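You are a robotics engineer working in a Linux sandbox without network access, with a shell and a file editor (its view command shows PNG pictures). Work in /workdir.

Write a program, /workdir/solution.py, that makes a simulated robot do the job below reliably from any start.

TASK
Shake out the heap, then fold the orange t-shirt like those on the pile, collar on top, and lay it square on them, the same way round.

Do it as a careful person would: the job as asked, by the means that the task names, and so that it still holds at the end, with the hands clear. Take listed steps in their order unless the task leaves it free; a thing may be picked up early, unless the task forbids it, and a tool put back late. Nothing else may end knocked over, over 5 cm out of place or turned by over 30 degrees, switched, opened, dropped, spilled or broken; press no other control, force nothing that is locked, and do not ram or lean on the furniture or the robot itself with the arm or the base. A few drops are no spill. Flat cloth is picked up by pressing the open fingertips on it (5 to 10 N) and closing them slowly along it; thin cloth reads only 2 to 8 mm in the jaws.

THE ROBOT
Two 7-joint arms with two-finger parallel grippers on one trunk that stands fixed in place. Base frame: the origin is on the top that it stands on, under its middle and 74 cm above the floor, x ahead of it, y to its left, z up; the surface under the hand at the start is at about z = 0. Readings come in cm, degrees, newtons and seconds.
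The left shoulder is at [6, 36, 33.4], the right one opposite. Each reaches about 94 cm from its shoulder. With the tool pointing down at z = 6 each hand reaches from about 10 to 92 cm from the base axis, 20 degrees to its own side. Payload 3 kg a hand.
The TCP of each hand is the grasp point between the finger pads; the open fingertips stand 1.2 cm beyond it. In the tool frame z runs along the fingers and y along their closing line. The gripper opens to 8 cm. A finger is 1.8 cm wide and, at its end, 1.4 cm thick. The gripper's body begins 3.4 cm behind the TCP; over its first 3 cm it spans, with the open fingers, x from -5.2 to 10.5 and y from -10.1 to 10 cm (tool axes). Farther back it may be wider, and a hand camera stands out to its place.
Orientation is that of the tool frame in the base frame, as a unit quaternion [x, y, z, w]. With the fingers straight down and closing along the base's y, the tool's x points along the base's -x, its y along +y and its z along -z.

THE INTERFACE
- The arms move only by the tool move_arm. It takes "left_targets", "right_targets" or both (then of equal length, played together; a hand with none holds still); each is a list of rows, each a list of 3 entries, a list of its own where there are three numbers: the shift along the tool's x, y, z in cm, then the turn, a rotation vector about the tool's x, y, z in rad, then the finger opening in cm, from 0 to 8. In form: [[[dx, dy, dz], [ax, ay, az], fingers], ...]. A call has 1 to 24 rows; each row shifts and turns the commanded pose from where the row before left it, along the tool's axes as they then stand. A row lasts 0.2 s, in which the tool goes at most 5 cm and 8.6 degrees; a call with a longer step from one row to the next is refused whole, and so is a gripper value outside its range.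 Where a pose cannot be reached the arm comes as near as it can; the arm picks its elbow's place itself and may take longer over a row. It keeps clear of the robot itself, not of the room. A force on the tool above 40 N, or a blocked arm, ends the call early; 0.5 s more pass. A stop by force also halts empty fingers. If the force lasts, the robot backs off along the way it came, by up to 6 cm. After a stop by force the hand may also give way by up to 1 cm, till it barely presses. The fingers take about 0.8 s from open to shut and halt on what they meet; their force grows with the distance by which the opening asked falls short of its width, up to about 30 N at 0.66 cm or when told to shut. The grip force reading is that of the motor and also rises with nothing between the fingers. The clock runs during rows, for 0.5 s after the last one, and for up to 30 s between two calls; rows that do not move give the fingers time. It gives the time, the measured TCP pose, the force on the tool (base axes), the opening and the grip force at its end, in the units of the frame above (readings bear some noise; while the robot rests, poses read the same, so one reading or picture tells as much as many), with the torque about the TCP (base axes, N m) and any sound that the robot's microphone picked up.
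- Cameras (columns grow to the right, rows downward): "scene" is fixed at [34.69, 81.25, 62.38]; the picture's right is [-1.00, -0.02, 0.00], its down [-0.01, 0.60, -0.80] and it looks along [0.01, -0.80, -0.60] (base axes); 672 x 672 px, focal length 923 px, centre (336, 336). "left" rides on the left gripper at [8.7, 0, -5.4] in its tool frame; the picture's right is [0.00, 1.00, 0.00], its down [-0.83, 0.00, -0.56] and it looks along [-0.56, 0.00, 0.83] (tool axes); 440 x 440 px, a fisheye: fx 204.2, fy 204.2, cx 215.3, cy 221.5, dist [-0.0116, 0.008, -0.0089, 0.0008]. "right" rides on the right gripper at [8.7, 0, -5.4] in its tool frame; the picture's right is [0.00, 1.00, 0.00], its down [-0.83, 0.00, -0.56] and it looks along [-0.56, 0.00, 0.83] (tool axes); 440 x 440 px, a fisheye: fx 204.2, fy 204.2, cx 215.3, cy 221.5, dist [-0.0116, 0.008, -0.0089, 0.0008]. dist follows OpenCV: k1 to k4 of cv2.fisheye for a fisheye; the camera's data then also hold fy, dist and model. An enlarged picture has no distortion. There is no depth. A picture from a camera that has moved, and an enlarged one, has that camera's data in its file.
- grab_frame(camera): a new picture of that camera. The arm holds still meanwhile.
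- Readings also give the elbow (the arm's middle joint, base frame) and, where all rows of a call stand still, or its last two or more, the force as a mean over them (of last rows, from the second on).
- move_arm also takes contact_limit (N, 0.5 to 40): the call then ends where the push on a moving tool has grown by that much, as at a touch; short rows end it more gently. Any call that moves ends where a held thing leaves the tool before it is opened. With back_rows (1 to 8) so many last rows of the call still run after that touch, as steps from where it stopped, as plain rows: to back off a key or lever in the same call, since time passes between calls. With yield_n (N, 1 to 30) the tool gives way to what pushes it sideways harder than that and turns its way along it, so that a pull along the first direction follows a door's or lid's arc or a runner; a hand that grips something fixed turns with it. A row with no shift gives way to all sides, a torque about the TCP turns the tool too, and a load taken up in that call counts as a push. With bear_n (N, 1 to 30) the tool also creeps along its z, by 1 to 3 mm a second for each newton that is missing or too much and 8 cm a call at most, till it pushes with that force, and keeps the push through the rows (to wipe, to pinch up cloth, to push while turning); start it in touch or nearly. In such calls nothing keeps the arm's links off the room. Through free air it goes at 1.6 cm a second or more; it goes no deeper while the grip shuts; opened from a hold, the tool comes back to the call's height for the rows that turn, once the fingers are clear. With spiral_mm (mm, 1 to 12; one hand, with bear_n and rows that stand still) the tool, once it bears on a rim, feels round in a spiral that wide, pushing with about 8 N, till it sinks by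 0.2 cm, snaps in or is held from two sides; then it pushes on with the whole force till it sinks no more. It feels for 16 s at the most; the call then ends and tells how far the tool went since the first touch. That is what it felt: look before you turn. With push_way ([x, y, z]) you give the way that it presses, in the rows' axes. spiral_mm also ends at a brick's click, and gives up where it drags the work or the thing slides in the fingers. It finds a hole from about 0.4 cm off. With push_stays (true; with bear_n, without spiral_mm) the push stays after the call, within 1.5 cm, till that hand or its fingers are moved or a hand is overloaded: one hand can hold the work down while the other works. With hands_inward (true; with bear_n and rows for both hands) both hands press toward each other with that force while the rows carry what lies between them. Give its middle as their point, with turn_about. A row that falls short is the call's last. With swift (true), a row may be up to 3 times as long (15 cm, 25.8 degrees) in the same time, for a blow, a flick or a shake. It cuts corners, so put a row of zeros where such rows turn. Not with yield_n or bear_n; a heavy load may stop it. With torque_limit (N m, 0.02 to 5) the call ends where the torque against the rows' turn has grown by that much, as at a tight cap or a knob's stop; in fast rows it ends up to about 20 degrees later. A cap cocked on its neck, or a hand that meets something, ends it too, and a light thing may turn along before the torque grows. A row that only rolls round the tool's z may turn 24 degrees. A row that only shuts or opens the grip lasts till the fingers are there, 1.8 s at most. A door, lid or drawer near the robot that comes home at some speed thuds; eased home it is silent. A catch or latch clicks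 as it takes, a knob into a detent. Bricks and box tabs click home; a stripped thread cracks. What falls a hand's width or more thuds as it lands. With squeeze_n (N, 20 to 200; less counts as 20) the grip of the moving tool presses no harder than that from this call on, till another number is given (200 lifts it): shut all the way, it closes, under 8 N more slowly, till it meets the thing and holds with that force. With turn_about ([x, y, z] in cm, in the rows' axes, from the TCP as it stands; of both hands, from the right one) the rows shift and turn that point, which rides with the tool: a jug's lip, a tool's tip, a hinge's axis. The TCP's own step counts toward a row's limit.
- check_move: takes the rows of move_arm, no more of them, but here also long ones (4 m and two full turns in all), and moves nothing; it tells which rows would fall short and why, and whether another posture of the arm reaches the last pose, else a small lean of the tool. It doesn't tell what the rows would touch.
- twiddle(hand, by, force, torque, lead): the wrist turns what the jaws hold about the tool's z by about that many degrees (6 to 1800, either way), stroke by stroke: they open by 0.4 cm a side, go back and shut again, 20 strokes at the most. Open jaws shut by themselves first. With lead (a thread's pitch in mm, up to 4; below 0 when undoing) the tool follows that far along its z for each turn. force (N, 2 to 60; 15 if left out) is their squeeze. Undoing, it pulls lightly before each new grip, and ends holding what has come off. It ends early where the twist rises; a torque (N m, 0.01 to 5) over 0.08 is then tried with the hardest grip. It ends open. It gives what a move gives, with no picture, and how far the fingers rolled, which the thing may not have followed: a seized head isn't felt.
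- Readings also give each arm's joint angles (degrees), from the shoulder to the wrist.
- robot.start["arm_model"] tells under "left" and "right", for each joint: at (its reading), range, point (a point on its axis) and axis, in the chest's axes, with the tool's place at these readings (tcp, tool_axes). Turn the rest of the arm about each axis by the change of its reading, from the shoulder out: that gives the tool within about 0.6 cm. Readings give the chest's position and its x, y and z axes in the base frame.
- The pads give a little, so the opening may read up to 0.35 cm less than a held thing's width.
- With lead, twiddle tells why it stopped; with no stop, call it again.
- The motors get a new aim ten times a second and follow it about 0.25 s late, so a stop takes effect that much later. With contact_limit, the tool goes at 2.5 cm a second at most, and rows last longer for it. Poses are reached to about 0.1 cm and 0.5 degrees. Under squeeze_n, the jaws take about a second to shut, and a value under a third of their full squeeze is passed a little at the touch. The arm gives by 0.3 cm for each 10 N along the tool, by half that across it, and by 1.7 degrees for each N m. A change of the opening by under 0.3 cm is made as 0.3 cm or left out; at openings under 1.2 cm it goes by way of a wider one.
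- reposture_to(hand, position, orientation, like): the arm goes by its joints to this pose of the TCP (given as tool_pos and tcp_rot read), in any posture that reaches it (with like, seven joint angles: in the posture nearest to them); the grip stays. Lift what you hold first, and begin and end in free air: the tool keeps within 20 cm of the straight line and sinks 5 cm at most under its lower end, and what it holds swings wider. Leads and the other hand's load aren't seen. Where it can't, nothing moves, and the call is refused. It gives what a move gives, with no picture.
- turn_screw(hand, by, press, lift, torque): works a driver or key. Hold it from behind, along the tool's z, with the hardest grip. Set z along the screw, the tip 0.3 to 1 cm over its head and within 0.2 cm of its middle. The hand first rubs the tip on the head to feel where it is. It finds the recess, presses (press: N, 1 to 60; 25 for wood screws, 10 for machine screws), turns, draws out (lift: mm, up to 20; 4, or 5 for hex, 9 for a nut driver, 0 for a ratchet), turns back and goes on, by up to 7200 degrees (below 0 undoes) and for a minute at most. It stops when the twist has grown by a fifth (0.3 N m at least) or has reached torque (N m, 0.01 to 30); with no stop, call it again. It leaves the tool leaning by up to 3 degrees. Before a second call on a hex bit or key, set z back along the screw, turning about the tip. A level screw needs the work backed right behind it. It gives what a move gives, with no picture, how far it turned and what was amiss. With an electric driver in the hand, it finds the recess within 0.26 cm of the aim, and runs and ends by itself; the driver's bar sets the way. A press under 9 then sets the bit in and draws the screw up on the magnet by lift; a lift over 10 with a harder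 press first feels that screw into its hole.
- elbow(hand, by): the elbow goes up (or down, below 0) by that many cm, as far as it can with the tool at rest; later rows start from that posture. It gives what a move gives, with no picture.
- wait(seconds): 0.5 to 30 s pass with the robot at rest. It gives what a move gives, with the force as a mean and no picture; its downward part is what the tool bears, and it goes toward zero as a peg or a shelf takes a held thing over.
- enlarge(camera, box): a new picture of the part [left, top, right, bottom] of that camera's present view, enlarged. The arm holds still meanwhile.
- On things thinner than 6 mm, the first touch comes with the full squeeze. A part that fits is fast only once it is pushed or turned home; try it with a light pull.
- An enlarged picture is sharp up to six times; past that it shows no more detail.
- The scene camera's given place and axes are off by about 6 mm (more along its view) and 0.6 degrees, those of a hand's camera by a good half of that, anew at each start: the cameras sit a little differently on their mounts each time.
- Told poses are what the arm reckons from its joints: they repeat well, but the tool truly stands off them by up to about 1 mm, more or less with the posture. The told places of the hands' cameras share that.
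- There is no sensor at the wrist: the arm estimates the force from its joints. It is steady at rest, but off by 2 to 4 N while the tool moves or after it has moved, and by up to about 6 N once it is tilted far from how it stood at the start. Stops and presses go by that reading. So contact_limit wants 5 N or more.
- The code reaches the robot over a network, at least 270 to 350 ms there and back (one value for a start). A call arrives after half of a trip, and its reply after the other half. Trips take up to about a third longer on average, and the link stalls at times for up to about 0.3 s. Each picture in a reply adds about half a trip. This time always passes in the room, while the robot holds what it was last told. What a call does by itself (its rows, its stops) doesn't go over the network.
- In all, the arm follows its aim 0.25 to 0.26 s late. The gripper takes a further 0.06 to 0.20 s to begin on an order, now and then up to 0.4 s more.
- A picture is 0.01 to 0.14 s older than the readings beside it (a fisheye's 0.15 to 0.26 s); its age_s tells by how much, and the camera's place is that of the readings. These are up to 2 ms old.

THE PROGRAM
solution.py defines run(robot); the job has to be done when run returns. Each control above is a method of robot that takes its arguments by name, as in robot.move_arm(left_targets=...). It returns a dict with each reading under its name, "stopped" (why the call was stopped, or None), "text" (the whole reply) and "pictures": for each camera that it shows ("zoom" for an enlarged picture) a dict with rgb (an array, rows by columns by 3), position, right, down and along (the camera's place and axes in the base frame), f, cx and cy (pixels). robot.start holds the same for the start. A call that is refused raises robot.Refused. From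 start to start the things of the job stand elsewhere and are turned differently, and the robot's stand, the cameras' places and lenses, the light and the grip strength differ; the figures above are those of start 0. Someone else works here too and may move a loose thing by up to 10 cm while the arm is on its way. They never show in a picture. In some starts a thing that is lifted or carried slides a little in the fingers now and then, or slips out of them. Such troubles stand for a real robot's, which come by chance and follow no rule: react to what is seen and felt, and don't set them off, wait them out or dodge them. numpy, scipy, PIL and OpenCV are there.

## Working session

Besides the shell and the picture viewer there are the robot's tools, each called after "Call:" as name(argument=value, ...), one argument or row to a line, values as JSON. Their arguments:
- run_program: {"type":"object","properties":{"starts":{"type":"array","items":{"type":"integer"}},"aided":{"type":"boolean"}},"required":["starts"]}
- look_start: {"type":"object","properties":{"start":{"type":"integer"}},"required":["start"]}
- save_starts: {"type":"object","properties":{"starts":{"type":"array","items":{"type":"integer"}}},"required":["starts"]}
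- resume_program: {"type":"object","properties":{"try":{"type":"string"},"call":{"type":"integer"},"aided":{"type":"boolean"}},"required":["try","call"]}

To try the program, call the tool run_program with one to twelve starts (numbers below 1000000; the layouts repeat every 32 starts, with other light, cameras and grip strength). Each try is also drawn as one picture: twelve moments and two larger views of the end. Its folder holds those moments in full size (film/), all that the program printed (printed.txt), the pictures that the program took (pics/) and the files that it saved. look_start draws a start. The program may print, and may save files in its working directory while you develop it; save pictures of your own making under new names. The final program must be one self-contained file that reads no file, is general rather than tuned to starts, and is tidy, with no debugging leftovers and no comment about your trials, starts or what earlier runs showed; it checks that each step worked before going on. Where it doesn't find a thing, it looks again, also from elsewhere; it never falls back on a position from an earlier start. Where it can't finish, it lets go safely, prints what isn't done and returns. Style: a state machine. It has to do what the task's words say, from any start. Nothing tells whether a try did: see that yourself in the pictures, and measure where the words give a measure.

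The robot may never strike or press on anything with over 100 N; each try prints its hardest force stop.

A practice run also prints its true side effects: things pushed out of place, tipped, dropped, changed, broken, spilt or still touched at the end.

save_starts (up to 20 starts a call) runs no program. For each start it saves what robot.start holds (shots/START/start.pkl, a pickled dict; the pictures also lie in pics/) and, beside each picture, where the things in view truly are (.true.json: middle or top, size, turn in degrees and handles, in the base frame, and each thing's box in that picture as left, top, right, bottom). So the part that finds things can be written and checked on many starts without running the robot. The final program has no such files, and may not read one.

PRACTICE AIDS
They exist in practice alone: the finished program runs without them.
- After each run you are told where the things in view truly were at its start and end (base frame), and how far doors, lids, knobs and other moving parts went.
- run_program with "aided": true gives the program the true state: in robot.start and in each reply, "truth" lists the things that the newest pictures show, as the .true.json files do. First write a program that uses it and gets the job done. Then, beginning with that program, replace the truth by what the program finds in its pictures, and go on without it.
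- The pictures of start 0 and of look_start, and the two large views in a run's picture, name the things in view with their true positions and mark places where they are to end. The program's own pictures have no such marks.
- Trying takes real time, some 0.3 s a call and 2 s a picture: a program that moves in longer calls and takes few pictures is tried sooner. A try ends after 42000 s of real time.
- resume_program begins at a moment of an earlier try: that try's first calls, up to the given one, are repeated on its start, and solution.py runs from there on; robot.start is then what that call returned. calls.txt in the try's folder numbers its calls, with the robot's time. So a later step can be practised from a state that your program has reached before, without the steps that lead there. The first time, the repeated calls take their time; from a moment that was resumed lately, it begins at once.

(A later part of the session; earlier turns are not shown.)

```bash
cd /workdir; cat src/c_motion.py
```

```text
# ---------------------------------------------------------------- moving

UPPER_ARM, FOREARM = 32.7, 39.3
FOREARM_KINK = 12.0     # between the forearm's own axis and the line from elbow to wrist
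WRIST_BEHIND_TCP = 20.7
WRIST_OFFSET = 8.8
# The gripper, its camera and the wrist as balls in the tool frame: x, y, z, radius. The first four lie on its axis.
HAND_BALLS = np.array(
    [(0, 0, 0, -2), (0, 0, -6.9, 3.3), (0, 0, -14, 5.2), (0, 0, -WRIST_BEHIND_TCP, 5.5), (0, 0, -25, 5)]
    + [(0, y, -6.9, 3.3) for y in (-7, -3.5, 3.5, 7)]
    + [(0, y, z, 1.2) for y in (-9.1, 9.1) for z in (-4.7, -9.2)]
    + [(8.5, 0, -5.6, 2.2), (5, 0, -8, 1.8), (-3.1, 0, -5.6, 2.2), (5, 0, -13.5, 4)], float)
# The forearm as balls: share of the way from its end to the elbow, offset toward the other arm, radius.
FOREARM_BALLS = np.array([(1, 0, 7), (0.65, 0, 6), (0.33, 5, 5), (0, 8, 5.2), (0, 0, 6)])
BALL_RADII = np.r_[HAND_BALLS[:, 3], FOREARM_BALLS[:, 2]]
# How far apart the balls of the two arms have to stay. The robot itself keeps each forearm's end off the other hand.
BALLS_APART = BALL_RADII[:, None] + BALL_RADII + 1.0
BALLS_APART[-1, :4] = BALLS_APART[:4, -1] = 17.0
# The ways the wrist may lean away from upright, in degrees toward x and toward y.
LEANS = np.array([(a, b) for a in range(-55, 56, 5) for b in range(-55, 56, 5) if np.hypot(a, b) <= 56], float)
LEAN_CHANGE_COSTS = (cdist(LEANS, LEANS) / 9) ** 2
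IMPOSSIBLE = 1000.0


def tilt(lean):
    return Rotation.from_rotvec(np.asarray(lean) @ [[0, 1, 0], [-1, 0, 0]], degrees=True).as_matrix()


def upright(yaw):
    """Tool axes for fingers pointing down; at yaw 0 they close along y, the camera toward the robot."""
    c, s = heading(yaw)
    return np.array([[-c, -s, 0], [-s, c, 0], [0, 0, -1]])


def attitude(yaw, lean):
    return tilt(lean) @ upright(yaw)


TILTS = tilt(LEANS)


@dataclass
class Aim:
    """Where a hand is to be. It leans as asked if there is room; exact keeps the fingertips' heights as asked."""
    place: np.ndarray
    yaw: float
    gap: float
    lean: tuple = (0.0, 0.0)
    exact: bool = False

    def to(self, place, **changes):
        return replace(self, place=np.asarray(place, float), **{"exact": False, **changes})

    def part_way(self, goal, share):
        return replace(goal, place=self.place + share * (goal.place - self.place),
                       yaw=self.yaw + share * (goal.yaw - self.yaw),
                       gap=self.gap + share * (goal.gap - self.gap),
                       exact=goal.exact and (self.exact or share == 1))


@dataclass
class Room:
    """What the hands have to keep clear of. Until they are seen, the bounds lie close."""
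    shoulders: dict
    wall: float = 48.0
    left: float = 52.0
    right: float = -58.0
    pile: Box = None
    pots: list = field(default_factory=list)

    def clearance(self, points):
        x, y, z = np.moveaxis(points, -1, 0)
        gaps = [z, self.wall - x, y - self.right, np.maximum(self.left - y, z - RAILING_HEIGHT),
                np.hypot(x, y) - 5.5]
        gaps += [np.hypot(x - s[0], y - s[1]) - 8.0 for s in self.shoulders.values()]
        gaps += [np.maximum(np.hypot(x - p[0], y - p[1]) - 6.5, z - POT_HEIGHT) for p in self.pots]
        if self.pile:
            beyond = np.abs(self.pile.local(points)) - vec(self.pile.length, self.pile.width) / 2
            gaps.append(np.maximum(np.maximum(beyond[..., 0], beyond[..., 1]) - 1.0, z - PILE_HEIGHT))
        return reduce(np.minimum, gaps)

    def arm(self, hand, place, axes):
        """For one or many attitudes of a hand, with the elbow up: the centres of the arm's balls,
        how far the arm is stretched, and how far the wrist is bent down."""
        shoulder, fingers = self.shoulders[hand], axes[..., 2]
        wrist = place - WRIST_BEHIND_TCP * fingers
        offset = homeward = unit(square_to(fingers, shoulder - wrist))
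        for _ in range(2):
            end = wrist + WRIST_OFFSET * offset
            stretch = np.linalg.norm(end - shoulder, axis=-1, keepdims=True)
            out = (end - shoulder) / stretch
            up = unit(square_to(out, vec(0, 0, 1)))
            dip = np.arccos(np.clip((FOREARM ** 2 + stretch ** 2 - UPPER_ARM ** 2) / (2 * FOREARM * stretch), -1, 1))
            to_elbow, along = (np.sin(a) * up - np.cos(a) * out for a in (dip, dip + np.radians(FOREARM_KINK)))
            slant = square_to(fingers, along)
            bend = np.sum(slant * homeward, -1, keepdims=True)
            offset = unit(slant + (np.abs(bend) - bend + 0.1) * homeward)
        ways = np.stack([FOREARM * to_elbow, SIDE[hand] * np.cross(offset, fingers)], -2)
        balls = np.concatenate([place + HAND_BALLS[:, :3] @ np.swapaxes(axes, -1, -2),
                                (wrist + WRIST_OFFSET * offset)[..., None, :] + FOREARM_BALLS[:, :2] @ ways], -2)
        return balls, stretch[..., 0], np.degrees(np.arctan2(bend[..., 0], -np.sum(along * fingers, -1)))

    def strain(self, hand, aim, other_balls=None):
        """For each lean, how bad it is at this aim: too close to things, or near the arm's limits."""
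        axes = TILTS @ upright(aim.yaw)
        balls, stretch, bend = self.arm(hand, aim.place, axes)
        room = (self.clearance(balls) - BALL_RADII).min(1)
        if other_balls is not None:
            apart = cdist(balls.reshape(-1, 3), other_balls).reshape(len(LEANS), *BALLS_APART.shape)
            room = np.minimum(room, (apart - BALLS_APART).min((1, 2)))
        out = (aim.place - WRIST_BEHIND_TCP * axes[..., 2] - self.shoulders[hand])[:, :2]
        twist = SIDE[hand] * (aim.yaw - np.degrees(np.arctan2(out[:, 1], out[:, 0])))
        slope = np.degrees(np.abs(np.arcsin(axes[:, 2, 1]) - np.arcsin(attitude(aim.yaw, aim.lean)[2, 1])))

        def over(value, limit, scale):
            return (np.maximum(value - limit, 0) / scale) ** 2

        cost = ((np.linalg.norm(LEANS - aim.lean, axis=1) / 20) ** 2 + over(-room, -1.6, 0.4)
                + over(-stretch, -28, 2.0) + over(stretch, 66.5, 0.8)
                + over(-np.linalg.norm(out, axis=1), -24, 2.5) + over(-bend, -28, 10.0)
                + over(np.abs(twist + 45), 140, 6.0) + aim.exact * over(slope, 0, 3.0))
        return cost + IMPOSSIBLE * ((room < 0.3) | (stretch < 22.5) | (stretch > 70.3) | (np.abs(twist + 45) > 162))

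    def effort(self, steps):
        """How hard these steps would be, the hands leaning as suits them best."""
        totals = []
        for step in steps:
            balls, costs = {}, {}
            for hand in list(step) * len(step):
                cost = self.strain(hand, step[hand], balls.get(OTHER[hand]))
                costs[hand] = cost.min()
                balls[hand] = self.arm(hand, step[hand].place, attitude(step[hand].yaw, LEANS[cost.argmin()]))[0]
            totals.append(sum(costs.values()))
            if totals[-1] >= IMPOSSIBLE:
                break
        return max(totals) + 0.3 * np.mean(totals)


def smoothest_leans(costs, first_lean):
    """The run of leans with the least cost and change, and the worst cost on the way."""
    total = costs[0] + (np.linalg.norm(LEANS - first_lean, axis=1) / 9) ** 2
    came_from = []
    for cost in costs[1:]:
        options = LEAN_CHANGE_COSTS + total
        came_from.append(options.argmin(1))
        total = options[np.arange(len(LEANS)), came_from[-1]] + cost
    chosen = [total.argmin()]
    for back in reversed(came_from):
        chosen.insert(0, back[chosen[0]])
    return LEANS[chosen], max(cost[k] for cost, k in zip(costs, chosen))


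class Arms:
    """Moves both hands along steps given in the base frame, and takes their pictures."""

    def __init__(self, robot):
        self.robot = robot
        self.readings = start = robot.start
        chest, chest_axes = np.array(start["chest position"]), np.array(start["chest axes"])
        self.room = Room({h: chest + np.array(start["arm_model"][h]["point"][1]) @ chest_axes for h in HANDS})
        self.aims = {h: Aim(self.place(h), 0.0, 8.0) for h in HANDS}
        self.adopt_readings()
        self.mounts = {h: self.in_tool_frame(h, start["pictures"][h]) for h in HANDS}

    def place(self, hand):
        return np.array(self.readings[f"{hand}_tool_pos"])

    def axes(self, hand):
        return Rotation.from_quat(self.readings[f"{hand}_tcp_rot"]).as_matrix()

    def gap(self, hand):
        return self.readings[f"{hand}_finger_gap"]

    def lean(self, hand):
        up = -self.axes(hand)[:, 2]
        return unit(up[:2]) * np.degrees(np.arccos(np.clip(up[2], -1, 1)))

    def adopt_readings(self):
        """Takes the measured poses as the present aims."""
        for hand, aim in self.aims.items():
            turn = attitude(aim.yaw, self.lean(hand)).T @ self.axes(hand)
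            self.aims[hand] = aim.to(self.place(hand), yaw=aim.yaw - bearing(turn[:, 0]))

    def in_tool_frame(self, hand, picture):
        mount = {key: value for key, value in picture.items() if key != "rgb"}
        mount["position"] = self.axes(hand).T @ (picture["position"] - self.place(hand))
        mount.update({key: self.axes(hand).T @ picture[key] for key in ("right", "down", "along")})
        return mount

    def camera(self, hand):
        camera = dict(self.mounts[hand])
        camera.update({key: self.axes(hand) @ camera[key] for key in ("position", "right", "down", "along")})
        camera["position"] = camera["position"] + self.place(hand)
        return camera

    def picture(self, hand, places=None):
        """The hand camera's whole picture, or an enlargement that holds these places."""
        if places is not None:
            u, v = project(self.camera(hand), places)
            half = max(np.ptp(u), np.ptp(v)) / 2 + 4
            column, row = (u.min() + u.max()) / 2, (v.min() + v.max()) / 2
            box = np.round([column - half, row - half, column + half, row + half]).astype(int)
            if box.min() >= 0 and box.max() <= 440 and half < 150:
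                return self.robot.enlarge(camera=hand, box=box.tolist())["pictures"]["zoom"]
        return self.robot.grab_frame(camera=hand)["pictures"][hand]

    def track(self, steps, speed):
        """Cuts the steps into rows. A step may give a number of rows under "rows"."""
        last, rows = dict(self.aims), []
        for step in steps:
            goal = {hand: step.get(hand, last[hand]) for hand in HANDS}
            need = max(max(np.linalg.norm(goal[h].place - last[h].place) / speed,
                           abs(goal[h].yaw - last[h].yaw) / 12) for h in HANDS)
            count = max(step.get("rows", 1), int(np.ceil(need - 1e-6)))
            rows += [{h: last[h].part_way(goal[h], (k + 1) / count) for h in HANDS} for k in range(count)]
            last = goal
        return rows

    def plan(self, rows, hands):
        """Tool axes for each row of the moving hands, so that they keep clear of the room and each other."""
        axes = {h: [self.axes(h)] * len(rows) for h in HANDS if h not in hands}
        worst = {}
        for hand in hands + hands[:len(hands) - 1]:
            other = OTHER[hand]
            costs = [self.room.strain(hand, row[hand], self.room.arm(other, row[other].place, axes[other][k])[0]
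                                      if other in axes else None) for k, row in enumerate(rows)]
            # A hand that starts in a tight spot must still be able to leave it.
            for k, cost in enumerate(costs):
                if cost.min() < IMPOSSIBLE or np.linalg.norm(rows[k][hand].place - self.place(hand)) > 6:
                    break
                cost -= IMPOSSIBLE
            leans, worst[hand] = smoothest_leans(costs, self.lean(hand))
            axes[hand] = [attitude(row[hand].yaw, lean) for row, lean in zip(rows, leans)]
        if max(worst.values()) >= IMPOSSIBLE:
            raise Trouble(f"the {max(worst, key=worst.get)} hand has no room for its next move")
        return axes

    def move(self, steps, speed=4.6, keep_lean=False, **options):
        """Goes through the steps, each a dict of hand to Aim; speed is in cm a row."""
        hands = [hand for hand in HANDS if any(hand in step for step in steps)]
        rows = self.track(steps, speed)
        axes = {h: [self.axes(h)] * len(rows) for h in hands} if keep_lean else self.plan(rows, hands)
        poses = {h: [(self.place(h), self.axes(h), None)] for h in hands}
        for k, row in enumerate(rows):
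            turns = {h: Rotation.from_matrix(poses[h][-1][1].T @ axes[h][k]).as_rotvec() for h in hands}
            parts = max(1, int(np.ceil(max(np.linalg.norm(turn) for turn in turns.values()) / np.radians(8.4))))
            for hand in hands:
                place, start_axes, _ = poses[hand][-1]
                poses[hand] += [(place + share * (row[hand].place - place),
                                 start_axes @ Rotation.from_rotvec(share * turns[hand]).as_matrix(), row[hand].gap)
                                for share in np.arange(1, parts + 1) / parts]
        self.aims.update({hand: rows[-1][hand] for hand in hands})
        self.send(poses, options)
        short = max(np.linalg.norm(self.place(h) - self.aims[h].place) for h in hands)
        if "bear_n" in options or short > 1.5:
            self.adopt_readings()
        if short > 2.5 and "bear_n" not in options:
            raise Trouble("a hand did not get to its place")

    def send(self, poses, options):
        count = len(next(iter(poses.values()))) - 1
        for part in np.array_split(np.arange(count), -(-count // 24)):
            targets = {f"{hand}_targets": [
                [(run[k][1].T @ (run[k + 1][0] - run[k][0])).tolist(),
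                 Rotation.from_matrix(run[k][1].T @ run[k + 1][1]).as_rotvec().tolist(), float(run[k + 1][2])]
                for k in part] for hand, run in poses.items()}
            try:
                self.readings = self.robot.move_arm(**targets, **options)
                reason = self.readings["stopped"]
            except self.robot.Refused as refusal:
                reason = str(refusal)
            if reason:
                self.adopt_readings()
                raise Trouble(reason)

    def raise_elbows(self):
        """Brings an arm that has wandered into a twisted posture back, its elbow up."""
        for hand in HANDS:
            shoulder = self.room.shoulders[hand]
            axis = unit(self.room.arm(hand, self.place(hand), self.axes(hand))[0][-1] - shoulder)
            elbow = np.array(self.readings[f"{hand}_elbow"]) - shoulder
            spoke = elbow - axis * (elbow @ axis)
            sunk = np.linalg.norm(spoke) * np.sqrt(1 - axis[2] ** 2) - spoke[2]
            joints = np.array(self.readings[f"{hand}_joint angles"])
            try:
                if abs(joints[2]) > 60 and abs(joints[1]) < 30 and self.place(hand)[2] > 30:
                    joints[[0, 2, 4]] = -SIDE[hand] * bearing(axis), 0, 0
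                    self.readings = self.robot.reposture_to(hand=hand, position=self.place(hand).tolist(),
                                                            orientation=self.readings[f"{hand}_tcp_rot"],
                                                            like=joints.tolist())
                elif sunk > 2.5:
                    self.readings = self.robot.elbow(hand=hand, by=float(sunk))
            except self.robot.Refused:
                pass

    def pinch(self, grips, drift=None, force=8.0):
        """Comes down open on the cloth, presses, and closes along it. Gives the thickness in each pair of jaws.

        drift shifts a hand while it closes, so that one finger moves less than the other.
        """
        self.move([{h: grip.to(grip.place + [0, 0, 4.5]) for h, grip in grips.items()},
                   {h: replace(grip, exact=True) for h, grip in grips.items()}])
        pressed = {h: self.aims[h] for h in grips}
        shut = {h: aim.to(aim.place + at(drift[h] if drift else 0.3 * heading(aim.yaw), 0), gap=0.0)
                for h, aim in pressed.items()}
        self.move([{**pressed, "rows": 6}, {**shut, "rows": 6}], keep_lean=True, bear_n=force)
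        return {hand: self.gap(hand) for hand in grips}
```

```bash
cd /workdir; cat src/d_task.py
```

```text
# ---------------------------------------------------------------- the job

PRESS_HEIGHT = 2.3
EDGE_BITE = 1.0         # how far inside an edge the open jaws are centred
EDGE_DRIFT = 1.6        # their shift while closing, which keeps the finger on the cloth still
PILE_RIM = 0.7          # the lower shirts stand out of the top one by this much
TIME_FOR_FRESH_STARTS = 650.0
TIME_LIMIT = 1000.0
HEM_SKEW = 45.0
SHAKE_BY_HEM = True


def closing_along(way):
    """The yaw at which the fingers close along this direction."""
    return bearing(way) - 90


def turns_of(yaws):
    """Every way round that the hands can be turned with their fingers closing along the same lines."""
    choices = [[wrapped(yaw, 180) + half_turn for half_turn in (-180, 0, 180)] for yaw in yaws.values()]
    return [dict(zip(yaws, choice)) for choice in product(*choices)]


def pair(x, y, z, span, yaws):
    """A step with the closed hands side by side, span apart."""
    return {h: Aim(vec(x, y + SIDE[h] * span / 2, z), yaws[h], 0.0) for h in HANDS}


def arc(starts, ends, count, rise=0.75):
    """Steps that swing held cloth over a fold line, from the start aims to the end aims."""
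    steps = []
    for angle in np.pi * np.arange(1, count + 1) / count:
        step = {}
        for hand, end in ends.items():
            chord = end.place - starts[hand].place
            place = starts[hand].place + chord * (1 - np.cos(angle)) / 2
            step[hand] = end.to(place + [0, 0, rise * np.linalg.norm(chord) / 2 * np.sin(angle)])
        steps.append(step)
    return steps


class Job:
    """The state machine: each state is a method that returns the next state's name.

    Every state that handles the shirt is followed by one that looks at the outcome and chooses the next.
    """
    LOOKING_STATES = ("survey", "inspect", "inspect_sides", "inspect_packet", "check")

    def __init__(self, robot):
        self.arms = Arms(robot)
        self.room = self.arms.room
        self.table_colours = {hand: PlanView(robot.start["pictures"][hand], 0, (22, 48, -10, 50)).table_colour
                              for hand in HANDS}
        self.start_picture = robot.start["pictures"]["right"]
        self.shirt_near = vec(38, 28)
        self.shirt = self.ends = self.hem = self.spread = self.packet = self.handle = self.side = None
        self.history = []       # the steps carried out since the shirt was last hung up by one corner
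        self.trail = []         # the way that the hands have come with the cloth
        self.last_look = "survey"
        self.troubles = 0
        self.left_to_do = "the shirt is not shaken out, folded or laid on the pile"

    # ------------------------------------------------------------ looking

    def view(self, hand, picture, height, box=None):
        box = box or (2, self.room.wall - 0.5, self.room.right + 0.5, self.room.left - 0.5)
        return PlanView(picture, height, box, self.table_colours[hand])

    def lookout(self, over):
        return Aim(vec(np.clip(over[0] + 4, 34, self.room.wall - 13), over[1], 38), 0.0, 8.0, (10.0, 0.0))

    def out_of_the_way(self, hand, ys):
        """Where a hand waits while the other one works at these distances to the left."""
        y = SIDE[hand] * max(np.max(SIDE[hand] * np.asarray(ys)) + 29, 20)
        return self.lookout((32, np.clip(y, self.room.right + 14, self.room.left - 4)))

    def go_look(self, hand, over):
        """Takes one camera over a place, and the other hand out of its way."""
        y = np.clip(over[1], self.room.right + 16, self.room.left - 14)
        goal = {hand: self.lookout((over[0], y)), OTHER[hand]: self.out_of_the_way(OTHER[hand], y)}
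        if any(np.linalg.norm(goal[h].place - self.arms.place(h)) > 3 or abs(self.arms.aims[h].yaw) > 5
               for h in HANDS):
            self.travel(goal)

    def travel(self, goal):
        """Moves empty hands through the air; when their ways cross, one after the other."""
        here = self.arms.aims
        clear = {h: here[h].to(at(here[h].place, max(here[h].place[2], 13))) for h in HANDS}
        over = {h: aim.to(at(aim.place, max(aim.place[2], 13))) for h, aim in goal.items()}
        routes = [[clear, over]]
        routes += [[clear, {first: over[first]}, over] for first in HANDS]
        routes += [[clear, {first: over[first].to(over[first].place + [0, 14 * SIDE[first], 8])},
                    {OTHER[first]: over[OTHER[first]]}, over] for first in HANDS]
        least = self.room.effort([clear, over])
        efforts = []
        for route in routes:
            efforts.append(self.room.effort(self.arms.track(route, 8.0)[1:]))
            if efforts[-1] < least + 6:
                break
        self.arms.move(routes[int(np.argmin(efforts))])
        self.arms.raise_elbows()

    def orange_things(self, hand, picture, height):
        view = self.view(hand, picture, height)
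        shapes = view.blobs(view.orange() | view.yellow(), 60)
        return [shape for shape in shapes
                if shape.area > 220 or all(np.linalg.norm(shape.centre - pot) > 9 for pot in self.room.pots)]

    def find_shirt(self, height=0.6):
        """The shirt's outline, seen from straight above."""
        places = [self.shirt_near, vec(36, 30), vec(36, 0), vec(36, -32), vec(56, 10)]
        centred = False
        while places:
            over = places.pop(0)
            hand = "left" if over[1] > -12 else "right"
            self.go_look(hand, over)
            shapes = self.orange_things(hand, self.arms.picture(hand), height)
            if not shapes:
                continue
            self.shirt_near = shapes[0].centre
            if not centred and np.linalg.norm(self.lookout(self.shirt_near).place - self.arms.place(hand)) > 7:
                places.insert(0, self.shirt_near)
                centred = True
                continue
            rim = shapes[0].outline[::8]
            rim = rim + 2.5 * (rim - self.shirt_near) / np.linalg.norm(rim - self.shirt_near, axis=1)[:, None]
            picture = self.arms.picture(hand, np.c_[rim, np.full(len(rim), height)])
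            self.shirt = (self.orange_things(hand, picture, height) or shapes)[0]
            return self.shirt
        raise Trouble("the orange shirt is nowhere to be seen")

    def find_pile(self):
        """Measures the pile and notes the pots beside it."""
        known = [self.room.pile.centre] if self.room.pile else []
        for over in known + [vec(34, -32), vec(50, -40), vec(30, -15), vec(36, 20)]:
            hand = "right" if over[1] < 10 else "left"
            self.go_look(hand, over)
            picture = self.arms.picture(hand)
            pile = find_pile(self.view(hand, picture, PILE_HEIGHT - 0.2))
            if pile:
                self.room.pile = pile
                tops = self.view(hand, picture, POT_HEIGHT - 2)
                self.room.pots = [shape.centre for shape in tops.blobs(tops.orange(), 50)
                                  if shape.area < 220 and shape.centre[1] < pile.centre[1]]
                return pile
        raise Trouble("the pile is nowhere to be seen")

    def pile_edge(self, near=0.0, far=200.0):
        """How far to the left the pile reaches between these distances from the robot."""
        pile = self.room.pile
        side = np.array([pile.place(a * pile.length, b * pile.width)
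                         for a in np.linspace(-0.52, 0.52, 15) for b in np.linspace(-0.5, 0.56, 9)])
        return max(side[(side[:, 0] > near) & (side[:, 0] < far), 1], default=-60.0)

    def side_outline(self, side):
        """The outline as distances down from the collar and out to the left or right side."""
        down, aside = self.spread.local(self.shirt.outline)
        return down, SIDE[side] * aside

    def cuff(self, side):
        """The outermost point of that side's sleeve, as distances down and out."""
        down, aside = self.side_outline(side)
        index = np.argmax(aside - 0.12 * (down - 14) ** 2)
        return down[index], aside[index]

    def fold_line(self, side, down):
        """How far from the middle a side is folded. The lower half is narrower, to stay hidden."""
        narrowing = np.interp(down, [CUFF_DOWN, SHIRT_LENGTH], [0.1, 0.9]) + 0.3 * (side == "right")
        return self.room.pile.width / 2 - narrowing

    def overhangs(self, side):
        """The outermost points of the sleeve's part and the hem's part, where these lie beyond the fold line."""
        down, aside = self.side_outline(side)
        beyond = aside - self.fold_line(side, down)
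        lowest = min(self.spread.length - 2.2, self.room.wall - 7 - self.spread.top[0])
        parts = {"sleeve": (down < ARMPIT_DOWN, beyond - 0.12 * (down - 14) ** 2),
                 "hem": ((down >= ARMPIT_DOWN + 3) & (down <= lowest), beyond + 0.25 * down)}
        marks = {}
        for name, (part, score) in parts.items():
            part = part & (beyond > 2.2)
            if part.any():
                index = np.flatnonzero(part)[score[part].argmax()]
                marks[name] = down[index], aside[index]
        return marks

    # ------------------------------------------------------------ handling

    def with_idle_hand(self, plan):
        """A plan (a list of steps) completed by a waiting place for the hand that it doesn't use."""
        idle = {OTHER[h]: self.out_of_the_way(OTHER[h], [step[h].place[1] for step in plan])
                for h in plan[0] if OTHER[h] not in plan[0]}
        return [{**step, **idle} for step in plan]

    def easiest(self, plans, drawbacks=None):
        """The plan that strains the arms least; after trouble, the runners-up get their turn."""
        efforts = np.array([self.room.effort(self.with_idle_hand(plan)) for plan in plans])
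        if not plans or efforts.min() >= IMPOSSIBLE:
            raise Trouble("the hands have no room to take the shirt there")
        efforts += [sum(abs(aim.yaw) for aim in plan[0].values()) / 200 for plan in plans]
        efforts += drawbacks or 0
        good = [index for index in np.argsort(efforts) if efforts[index] < efforts.min() + 15]
        return plans[good[self.troubles % len(good)]]

    def take(self, plan, **options):
        """Pinches the cloth at a plan's first step, and makes sure that every hand has some."""
        self.travel(self.with_idle_hand(plan)[0])
        gaps = self.arms.pinch(plan[0], **options)
        if min(gaps.values()) < 0.08:
            raise Trouble("a pinch came up empty")
        self.trail = [{h: self.arms.aims[h].to(self.arms.place(h) + [0, 0, 1]) for h in plan[0]}]

    def carry(self, steps, **options):
        """Moves with the cloth held, and makes sure that it is still held."""
        hands = list(self.trail[0])
        self.trail += [{h: step[h] for h in hands} for step in steps]
        self.arms.move(steps, **options)
        if any(self.arms.gap(hand) < 0.05 for hand in hands):
            raise Trouble("the cloth slipped out of the fingers")

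    def let_go(self, hands, opening=3.0):
        held = {h: replace(self.arms.aims[h], lean=tuple(self.arms.lean(h))) for h in hands}
        self.trail = []
        self.arms.move([{**{h: aim.to(aim.place + [0, 0, rise], gap=opening) for h, aim in held.items()}, "rows": rows}
                        for rise, rows in ((0.2, 3), (0.5, 2), (5, 2))]
                       + [{h: aim.to(aim.place + [0, 2 * SIDE[h], 10], gap=opening) for h, aim in held.items()}])

    def shake(self):
        held = {hand: self.arms.aims[hand] for hand in self.trail[0]}
        jerks = [{h: aim.to(aim.place - [0, 0, dip]) for h, aim in held.items()} for dip in (9, 9, 0, 0) * 2]
        self.arms.move(jerks, speed=12.0, keep_lean=True, swift=True)

    def start_afresh(self, handle):
        """Has the shirt hung up again by the corner near this place."""
        self.handle = handle
        self.left_to_do = "the shirt is not folded or laid on the pile"
        return "hang"

    # ------------------------------------------------------------ states: shaking out

    def survey(self):
        """Finds the walls, the table's edge and the pile."""
        x, y, _ = self.start_picture["position"]
        self.room.wall = table_end(self.view("right", self.start_picture, 0, (x - 5, 110, y - 15, y + 15)),
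                                   0, 1) or self.room.wall
        self.go_look("right", (32, -30))
        left, right = (self.arms.picture(hand) for hand in HANDS)
        self.room.wall = table_end(self.view("right", right, 0, (25, 110, -22, 8)), 0, 1) or self.room.wall
        self.room.left = table_end(self.view("left", left, 0, (16, 45, 20, 100)), 1, 1) or self.room.left
        self.room.right = -100.0
        beyond_pile = self.find_pile().corners()[:, 1].min() - 3
        self.room.right = table_end(self.view("right", right, 0, (14, 45, -100, beyond_pile)), 1, -1) or -60.0
        shapes = self.orange_things("left", left, 3.0)
        if shapes:
            self.shirt_near = shapes[0].centre
        return "inspect"

    def inspect(self):
        """Looks how the shirt lies, and chooses what brings it nearer to lying flat with its back up."""
        shirt = self.find_shirt()
        if not self.history:
            return "hang"
        self.hem = next((hem for hem in find_hems(shirt) if hem.error < 5.0), None)
        if self.hem and self.hem.up[0] > -0.7:
            return "turn_over"
        guess = Spread(self.hem.middle, -self.hem.up) if self.hem else Spread(shirt.centre, vec(1, 0))
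        self.spread = spread = fit_spread(shirt, guess, dict.fromkeys(HANDS, SHIRT_HALF_WIDTH))
        if self.hem or (self.history[-1] == "turn_over" and spread.misfit < 2.0):
            if shows_print(shirt):
                return self.start_afresh(spread.place(CUFF_DOWN, CUFF_ASIDE))
            sleeves_show = min(self.cuff(side)[1] for side in HANDS) > SHIRT_HALF_WIDTH + 0.8
            lays = self.history.count("turn_over")
            if spread.misfit < 1.3 + 0.2 * lays and abs(bearing(spread.down)) < 12 and (sleeves_show or lays > 2):
                return "inspect_sides"
            if lays <= 3:
                self.hem = self.hem or Hem(spread.place(spread.length, 0), -spread.down, 2 * SHIRT_HALF_WIDTH, 0.0)
                return "turn_over"
        self.ends = far_ends(shirt) if self.history[-1] == "hang" else next_ends(shirt)
        if np.linalg.norm(self.ends[0] - self.ends[1]) > 30 and self.history.count("shake_open") < 4:
            return "shake_open"
        return self.start_afresh(far_ends(shirt)[0])

    def hang(self):
        """Lifts the shirt by one corner, shakes it, and draws it out along the table."""
        x, end = min(38.0, self.room.wall - 14), max(-18.0, self.pile_edge(24, 48) + 6)
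        corners = flaps(self.shirt)
        if self.handle is not None:
            corners.sort(key=lambda flap: np.linalg.norm(flap[0] - self.handle))
        plans, drawbacks = [], []
        for rank, (corner, along, inward) in enumerate(corners[:3]):
< truncated lines 291-307 >
...()
        self.carry([{h: aim.to(aim.place + [0, 2, -12]) for h, aim in hanging.items()},
                    {h: aim.to(aim.place + [0, 2, 6]) for h, aim in drawn_out.items()}, drawn_out])
        self.let_go(drawn_out)
        self.shirt_near = vec(x, end + 22)
        return "inspect"

    def shake_open(self):
        """Holds the shirt up by two ends, shakes it open, and lays it down away from the robot."""
        ends = dict(zip(HANDS, self.ends))
        inward = {h: self.shirt.inward(ends[h]) for h in HANDS}
        grips = {h: ends[h] + 2.4 * inward[h] for h in HANDS}
        span = min(np.linalg.norm(grips["left"] - grips["right"]) + 0.5, 2 * CUFF_ASIDE - 2)
        turns = {h: wrapped(-SIDE[h] * 90 - bearing(inward[h])) for h in HANDS}
        y = max(0.0, self.pile_edge() + 19)
        far = min(60.0, self.room.wall - 11)

        def plan_for(yaws, near):
            after = {h: yaws[h] + turns[h] for h in HANDS}
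            lay = [(max(near + 5, 32), 50), (near, 35), (far, max(near + 33 - far, 7)), (far, 7)]
            return ([{h: Aim(at(grips[h], PRESS_HEIGHT), yaws[h], 4.0, exact=True) for h in HANDS}]
                    + [pair(x, y, z, span, after) for x, z in lay])

        choices = list(product(turns_of({h: bearing(inward[h]) for h in HANDS}), (0, 3, 6)))
        plan = self.easiest([plan_for(yaws, np.clip(far - 24, 18, 31) + more) for yaws, more in choices],
                            [3 * more for _, more in choices])
        self.take(plan)
        self.carry([{h: aim.to(at(aim.place, 20), gap=0.0) for h, aim in plan[0].items()}, plan[1]])
        self.shake()
        self.carry(plan[2:])
        self.let_go(HANDS)
        self.shirt_near = vec((plan[2]["left"].place[0] + far) / 2 + 2, y)
        return "inspect"

    def turn_over(self):
        """Holds the shirt up by the hem's corners, and lays it back up with the collar toward the robot."""
        up, across = self.hem.up, leftward(left_of(self.hem.up))
        skew = heading(HEM_SKEW)
        inward = {h: skew[1] * up - SIDE[h] * skew[0] * across for h in HANDS}
        grips = {}
        for hand in HANDS:
            ideal = self.hem.middle + SIDE[hand] * self.hem.width / 2 * across
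            corner = self.shirt.outline[np.argmin(np.linalg.norm(self.shirt.outline - ideal, axis=1))]
            grips[hand] = corner + 1.3 * inward[hand] + 1.2 * (HEM_SKEW < 20) * up
        span = np.linalg.norm(grips["left"] - grips["right"]) - 2 * EDGE_DRIFT * skew[0] + 0.6
        turn = wrapped(90 - bearing(across))
        hang = SHIRT_LENGTH - 2.5
        limit = self.room.wall - 8.5

        def plan_for(yaws, top):
            after = {h: yaws[h] + turn for h in HANDS}
            y = max(0.0, self.pile_edge() + 19, self.pile_edge(top + 8, top + 22) + 26)
            spare = max(top + hang - limit, 0)
            lay = [(32, 54), (top, hang + 4.5), (top + 4, hang - 3.5), (top + 20, hang - 19.5)]
            lay += [(top + hang - spare, spare + 2.6), (top + hang - spare - max(spare - 5, 0), 2.6)]
            return ([{h: Aim(at(grips[h], PRESS_HEIGHT), yaws[h], 3.5, exact=True) for h in HANDS}]
                    + [pair(x, y, z, span, after) for x, z in lay])

        choices = list(product(turns_of({h: closing_along(inward[h]) for h in HANDS}), (0, 2, 4, 6)))
        plan = self.easiest([plan_for(yaws, np.clip(limit - hang, 11, 20) + more) for yaws, more in choices],
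                            [5 * more for _, more in choices])
        self.take(plan, drift={h: EDGE_DRIFT * inward[h] for h in HANDS})
        self.carry([{h: self.arms.aims[h].to(at(self.arms.place(h)[:2] + 6 * up, 22)) for h in HANDS}, plan[1]])
        if SHAKE_BY_HEM:
            self.shake()
        self.carry([plan[2], {**plan[2], "rows": 3}], speed=3.5)
        self.carry(plan[3:], speed=3.8)
        self.let_go(HANDS)
        self.shirt_near = np.mean([plan[k][h].place[:2] for k in (2, -1) for h in HANDS], 0)
        self.left_to_do = "the shirt is not folded or laid on the pile"
        return "inspect"

    # ------------------------------------------------------------ states: folding

    def inspect_sides(self):
        """Looks at the shirt lying back up, and chooses the next sleeve to smooth or the next fold to make."""
        since_laid = list(takewhile(lambda step: step not in ("hang", "shake_open", "turn_over"), self.history[::-1]))
        folds = {side: since_laid.count(f"fold_side {side}") for side in HANDS}
        shirt = self.find_shirt(0.6 + 0.15 * sum(map(bool, folds.values())))
        self.spread = spread = fit_spread(shirt, self.spread, {
            side: self.fold_line(side, ARMPIT_DOWN) + 0.2 if folds[side] else SHIRT_HALF_WIDTH for side in HANDS})
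        shoulder = spread.place(4, -SHIRT_HALF_WIDTH)
        if spread.length < 31 or abs(bearing(spread.down)) > 20 or self.troubles > 3:
            return self.start_afresh(shoulder)
        if not any(folds.values()):
            for self.side in HANDS:
                if self.cuff(self.side)[1] < CUFF_ASIDE - 2.2 and f"pull_sleeve {self.side}" not in since_laid:
                    return "pull_sleeve"
        for self.side in HANDS:
            if self.overhangs(self.side):
                return "fold_side" if folds[self.side] < 4 else self.start_afresh(shoulder)
        return "fold_hem" if spread.misfit < 2.0 else self.start_afresh(shoulder)

    def edge_plans(self, hands, moves):
        """Plans for taking points of the chosen side's edge to new distances from the middle."""
        side, spread = SIDE[self.side], self.spread
        yaw = closing_along(left_of(spread.down))
        return [[{h: Aim(at(spread.place(down, side * (aside - EDGE_BITE)), PRESS_HEIGHT), yaws[h], 3.5, exact=True)
                  for h, (down, aside, _) in zip(hands, moves)},
                 {h: Aim(at(spread.place(down, side * goal), 2.5), yaws[h], 0.0)
                  for h, (down, _, goal) in zip(hands, moves)}]
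                for yaws in turns_of(dict.fromkeys(hands, yaw))]

    def move_edge(self, moves, rise):
        """Moves one or two points of the chosen side's edge; with two, the second is the nearer one to the hem."""
        crews = [(OTHER[self.side], self.side)] if len(moves) == 2 else [(hand,) for hand in HANDS]
        plan = self.easiest([plan for hands in crews for plan in self.edge_plans(hands, moves)])
        self.take(plan, drift=dict.fromkeys(plan[0], -EDGE_DRIFT * SIDE[self.side] * left_of(self.spread.down)))
        self.carry(arc(self.arms.aims, plan[1], 8, rise))
        self.let_go(plan[0])
        self.shirt_near = self.spread.place(self.spread.length / 2, 0)
        return "inspect_sides"

    def pull_sleeve(self):
        """Draws a sleeve that is tucked in out to its place."""
        down, aside = self.cuff(self.side)
        return self.move_edge([(down, aside, CUFF_ASIDE + 1.0 - EDGE_BITE - EDGE_DRIFT)], 0.9)

    def fold_side(self):
        """Folds whatever lies beyond one side's fold line onto the back."""
        moves = []
        for down, aside in self.overhangs(self.side).values():
            line, held = self.fold_line(self.side, down), aside - EDGE_BITE - EDGE_DRIFT
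            moves.append((down, aside, min(2 * line - held, line - 3)))
        return self.move_edge(moves, 0.75)

    def fold_hem(self):
        """Takes the strip by its two folded edges near the hem, and folds the lower half up over the back."""
        spread = self.spread
        down, aside = spread.local(self.shirt.outline)
        outward = {h: SIDE[h] * left_of(spread.down) for h in HANDS}

        def plan_for(yaws, grip_down):
            edges = {h: np.max(SIDE[h] * aside[np.abs(down - grip_down) < 1.0]) for h in HANDS}
            end_down = 2 * self.room.pile.length + 6.4 - grip_down
            end_aside = min(sum(edges.values()), self.room.pile.width) / 2 - 1.9
            return [{h: Aim(at(spread.place(grip_down, SIDE[h] * (edges[h] - 0.9)), 2.7), yaws[h], 3.5,
                            tuple(10 * outward[h]), exact=True) for h in HANDS},
                    {h: Aim(at(spread.place(end_down, SIDE[h] * end_aside), 4.2), yaws[h], 0.0,
                            tuple(10 * outward[h] + 15 * spread.down)) for h in HANDS}]

        lowest = min(spread.length - 2.8, self.room.wall - 8 - spread.top[0])
        choices = [(yaws, less) for skew, less in product((-42, 42), (0, 1.5, 3))
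                   for yaws in turns_of(dict.fromkeys(HANDS, bearing(spread.down) + skew))]
        plan = self.easiest([plan_for(yaws, lowest - less) for yaws, less in choices],
                            [3 * less for _, less in choices])
        closing = heading(plan[0]["left"].yaw + 90)
        self.take(plan, drift={h: -EDGE_DRIFT * closing * np.sign(closing @ outward[h]) for h in HANDS})
        self.carry(arc(self.arms.aims, plan[1], 14), speed=4.0)
        self.let_go(HANDS, 2.5)
        self.shirt_near = spread.place(self.room.pile.length / 2, 0)
        self.left_to_do = "the shirt is folded but not laid on the pile"
        return "inspect_packet"

    # ------------------------------------------------------------ states: laying it on the pile

    def inspect_packet(self):
        """Measures the pile once more, and the folded shirt lying face down."""
        pile = self.find_pile()
        shirt = self.find_shirt(1.3)
        self.packet = packet = box_around(shirt, -self.spread.down)
        if packet.length > 31:
            return "inspect_sides"
        if (abs(packet.length - pile.length - PILE_RIM) < 3 and abs(packet.width - pile.width) < 3.5
                and packet.excess(shirt.outline) < 3 and self.troubles <= 3):
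            return "stack"
        return self.start_afresh(packet.place(packet.length / 2, packet.width / 2))

    def stack(self):
        """Lifts the folded shirt by its fold, and lays it on the pile collar first, which turns its front up."""
        packet, pile = self.packet, self.room.pile
        floor = PILE_HEIGHT * pile.covers(packet.centre)
        span, hang = 13.4, packet.length - 0.5
        across = leftward(left_of(packet.forward))
        turn = wrapped(bearing(pile.forward) - bearing(packet.forward), 180)

        def over_pile(ahead, z, yaws):
            places = {h: pile.place(ahead - pile.length / 2, SIDE[h] * span / 2) for h in HANDS}
            reach = np.linalg.norm(places["left"] - self.room.shoulders["left"][:2])
            cramped = max(places["left"][0] - self.room.wall + 8, places["right"][0] - self.room.wall + 8,
                          1.3 * (reach - 88), 0)
            return {h: Aim(at(places[h] - cramped * pile.forward, PILE_HEIGHT + z), yaws[h] + turn, 0.0,
                           tuple(8 * SIDE[h] * left_of(pile.forward))) for h in HANDS}

        def plan_for(yaws, early):
            fold = packet.place(1.2 - packet.length / 2, 0)
            grips = {h: Aim(at(fold + SIDE[h] * span / 2 * across, floor + 3.0), yaws[h], 6.0,
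                            tuple(8 * SIDE[h] * across - (5 if floor else 10) * packet.forward), exact=True)
                     for h in HANDS}
            lay = [(hang + 3.5, hang + 4), (hang + 3.0, hang + 1), (hang - 1, hang - 2.5), (hang - 9, hang - 10.5),
                   (6.0 + early, 5.5 + early), (3.3 + early, 3.2 + early)]
            return [grips] + [over_pile(ahead, z, yaws) for ahead, z in lay]

        choices = list(product(turns_of(dict.fromkeys(HANDS, closing_along(packet.forward))), (0, 1.3, 2.6, 4)))
        plan = self.easiest([plan_for(*choice) for choice in choices], [5 * early for _, early in choices])
        self.take(plan, drift=dict.fromkeys(HANDS, 2.6 * packet.forward), force=9.5)
        self.carry([{h: aim.to(at(aim.place[:2] + back * packet.forward, z), gap=0.0, lean=tuple(8 * SIDE[h] * across))
                     for h, aim in plan[0].items()}
                    for back, z in ((4, floor + 10), (9, floor + 19), (6, PILE_HEIGHT + hang + 3))] + [plan[1]], speed=4.0)
        self.carry(plan[2:], speed=3.0)
        self.let_go(HANDS, 3.5)
        self.shirt_near = pile.centre
        return "check"

    def check(self):
        """Compares the laid shirt with the pile under it."""
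        pile = self.room.pile
        shirt = self.find_shirt(PILE_HEIGHT + 1.8)
        self.packet = laid = box_around(shirt, pile.forward)
        sizes = vec(laid.length - pile.length, laid.width - pile.width) - PILE_RIM
        edges = np.abs(pile.local(laid.centre)) + np.abs(sizes) / 2
        askew = abs(wrapped(bearing(laid.forward) - bearing(pile.forward)))
        neat = shows_print(shirt) and np.abs(sizes).max() < 2.5 and laid.excess(shirt.outline) < 1.5
        if neat and edges.max() < 2.3 and askew < 8:
            self.left_to_do = None
            return "done"
        self.left_to_do = "the shirt does not lie neat and square on the pile"
        if neat and self.history.count("stack") < 3:
            return "stack"
        if self.arms.readings["time_s"] > TIME_FOR_FRESH_STARTS:
            return "done"
        return self.start_afresh(laid.place(laid.length / 2, -laid.width / 2))

    # ------------------------------------------------------------ states: trouble

    def recover(self):
        """Takes whatever is still held back the way it came, lets go, and has the shirt looked at again."""
        trail, self.trail = self.trail, []
        if trail and any(self.arms.gap(hand) > 0.05 for hand in trail[0]):
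            reached = np.argmin([sum(np.linalg.norm(aim.place - self.arms.place(h)) for h, aim in step.items())
                                 for step in trail])
            self.arms.move(trail[max(reached - 1, 0)::-1])
        busy = [hand for hand in HANDS if self.arms.gap(hand) < 2.5 or self.arms.place(hand)[2] < 10]
        if busy:
            self.let_go(busy)
        return self.last_look

    def give_up(self):
        """Opens the hands where they are and lifts them clear."""
        for hand in HANDS:
            with suppress(Trouble):
                self.let_go([hand])
        return "done"

    def run(self, state="survey"):
        while state != "done":
            if state in self.LOOKING_STATES:
                self.last_look = state
                if self.troubles > 12 or (self.arms.readings["time_s"] > TIME_LIMIT and state != "check"):
                    state = "give_up"
            try:
                following = getattr(self, state)()
                if state not in self.LOOKING_STATES and state != "recover":
                    self.history.append(f"{state} {self.side}" if state in ("pull_sleeve", "fold_side") else state)
                    self.troubles = 0
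            except Trouble as trouble:
                print(f"{state}: {trouble}")
                self.troubles += 1
                following = "recover" if self.troubles <= 14 else "give_up"
            state = following
        print(f"Not done: {self.left_to_do}." if self.left_to_do else "The shirt lies folded on the pile.")


def run(robot):
    Job(robot).run()
```

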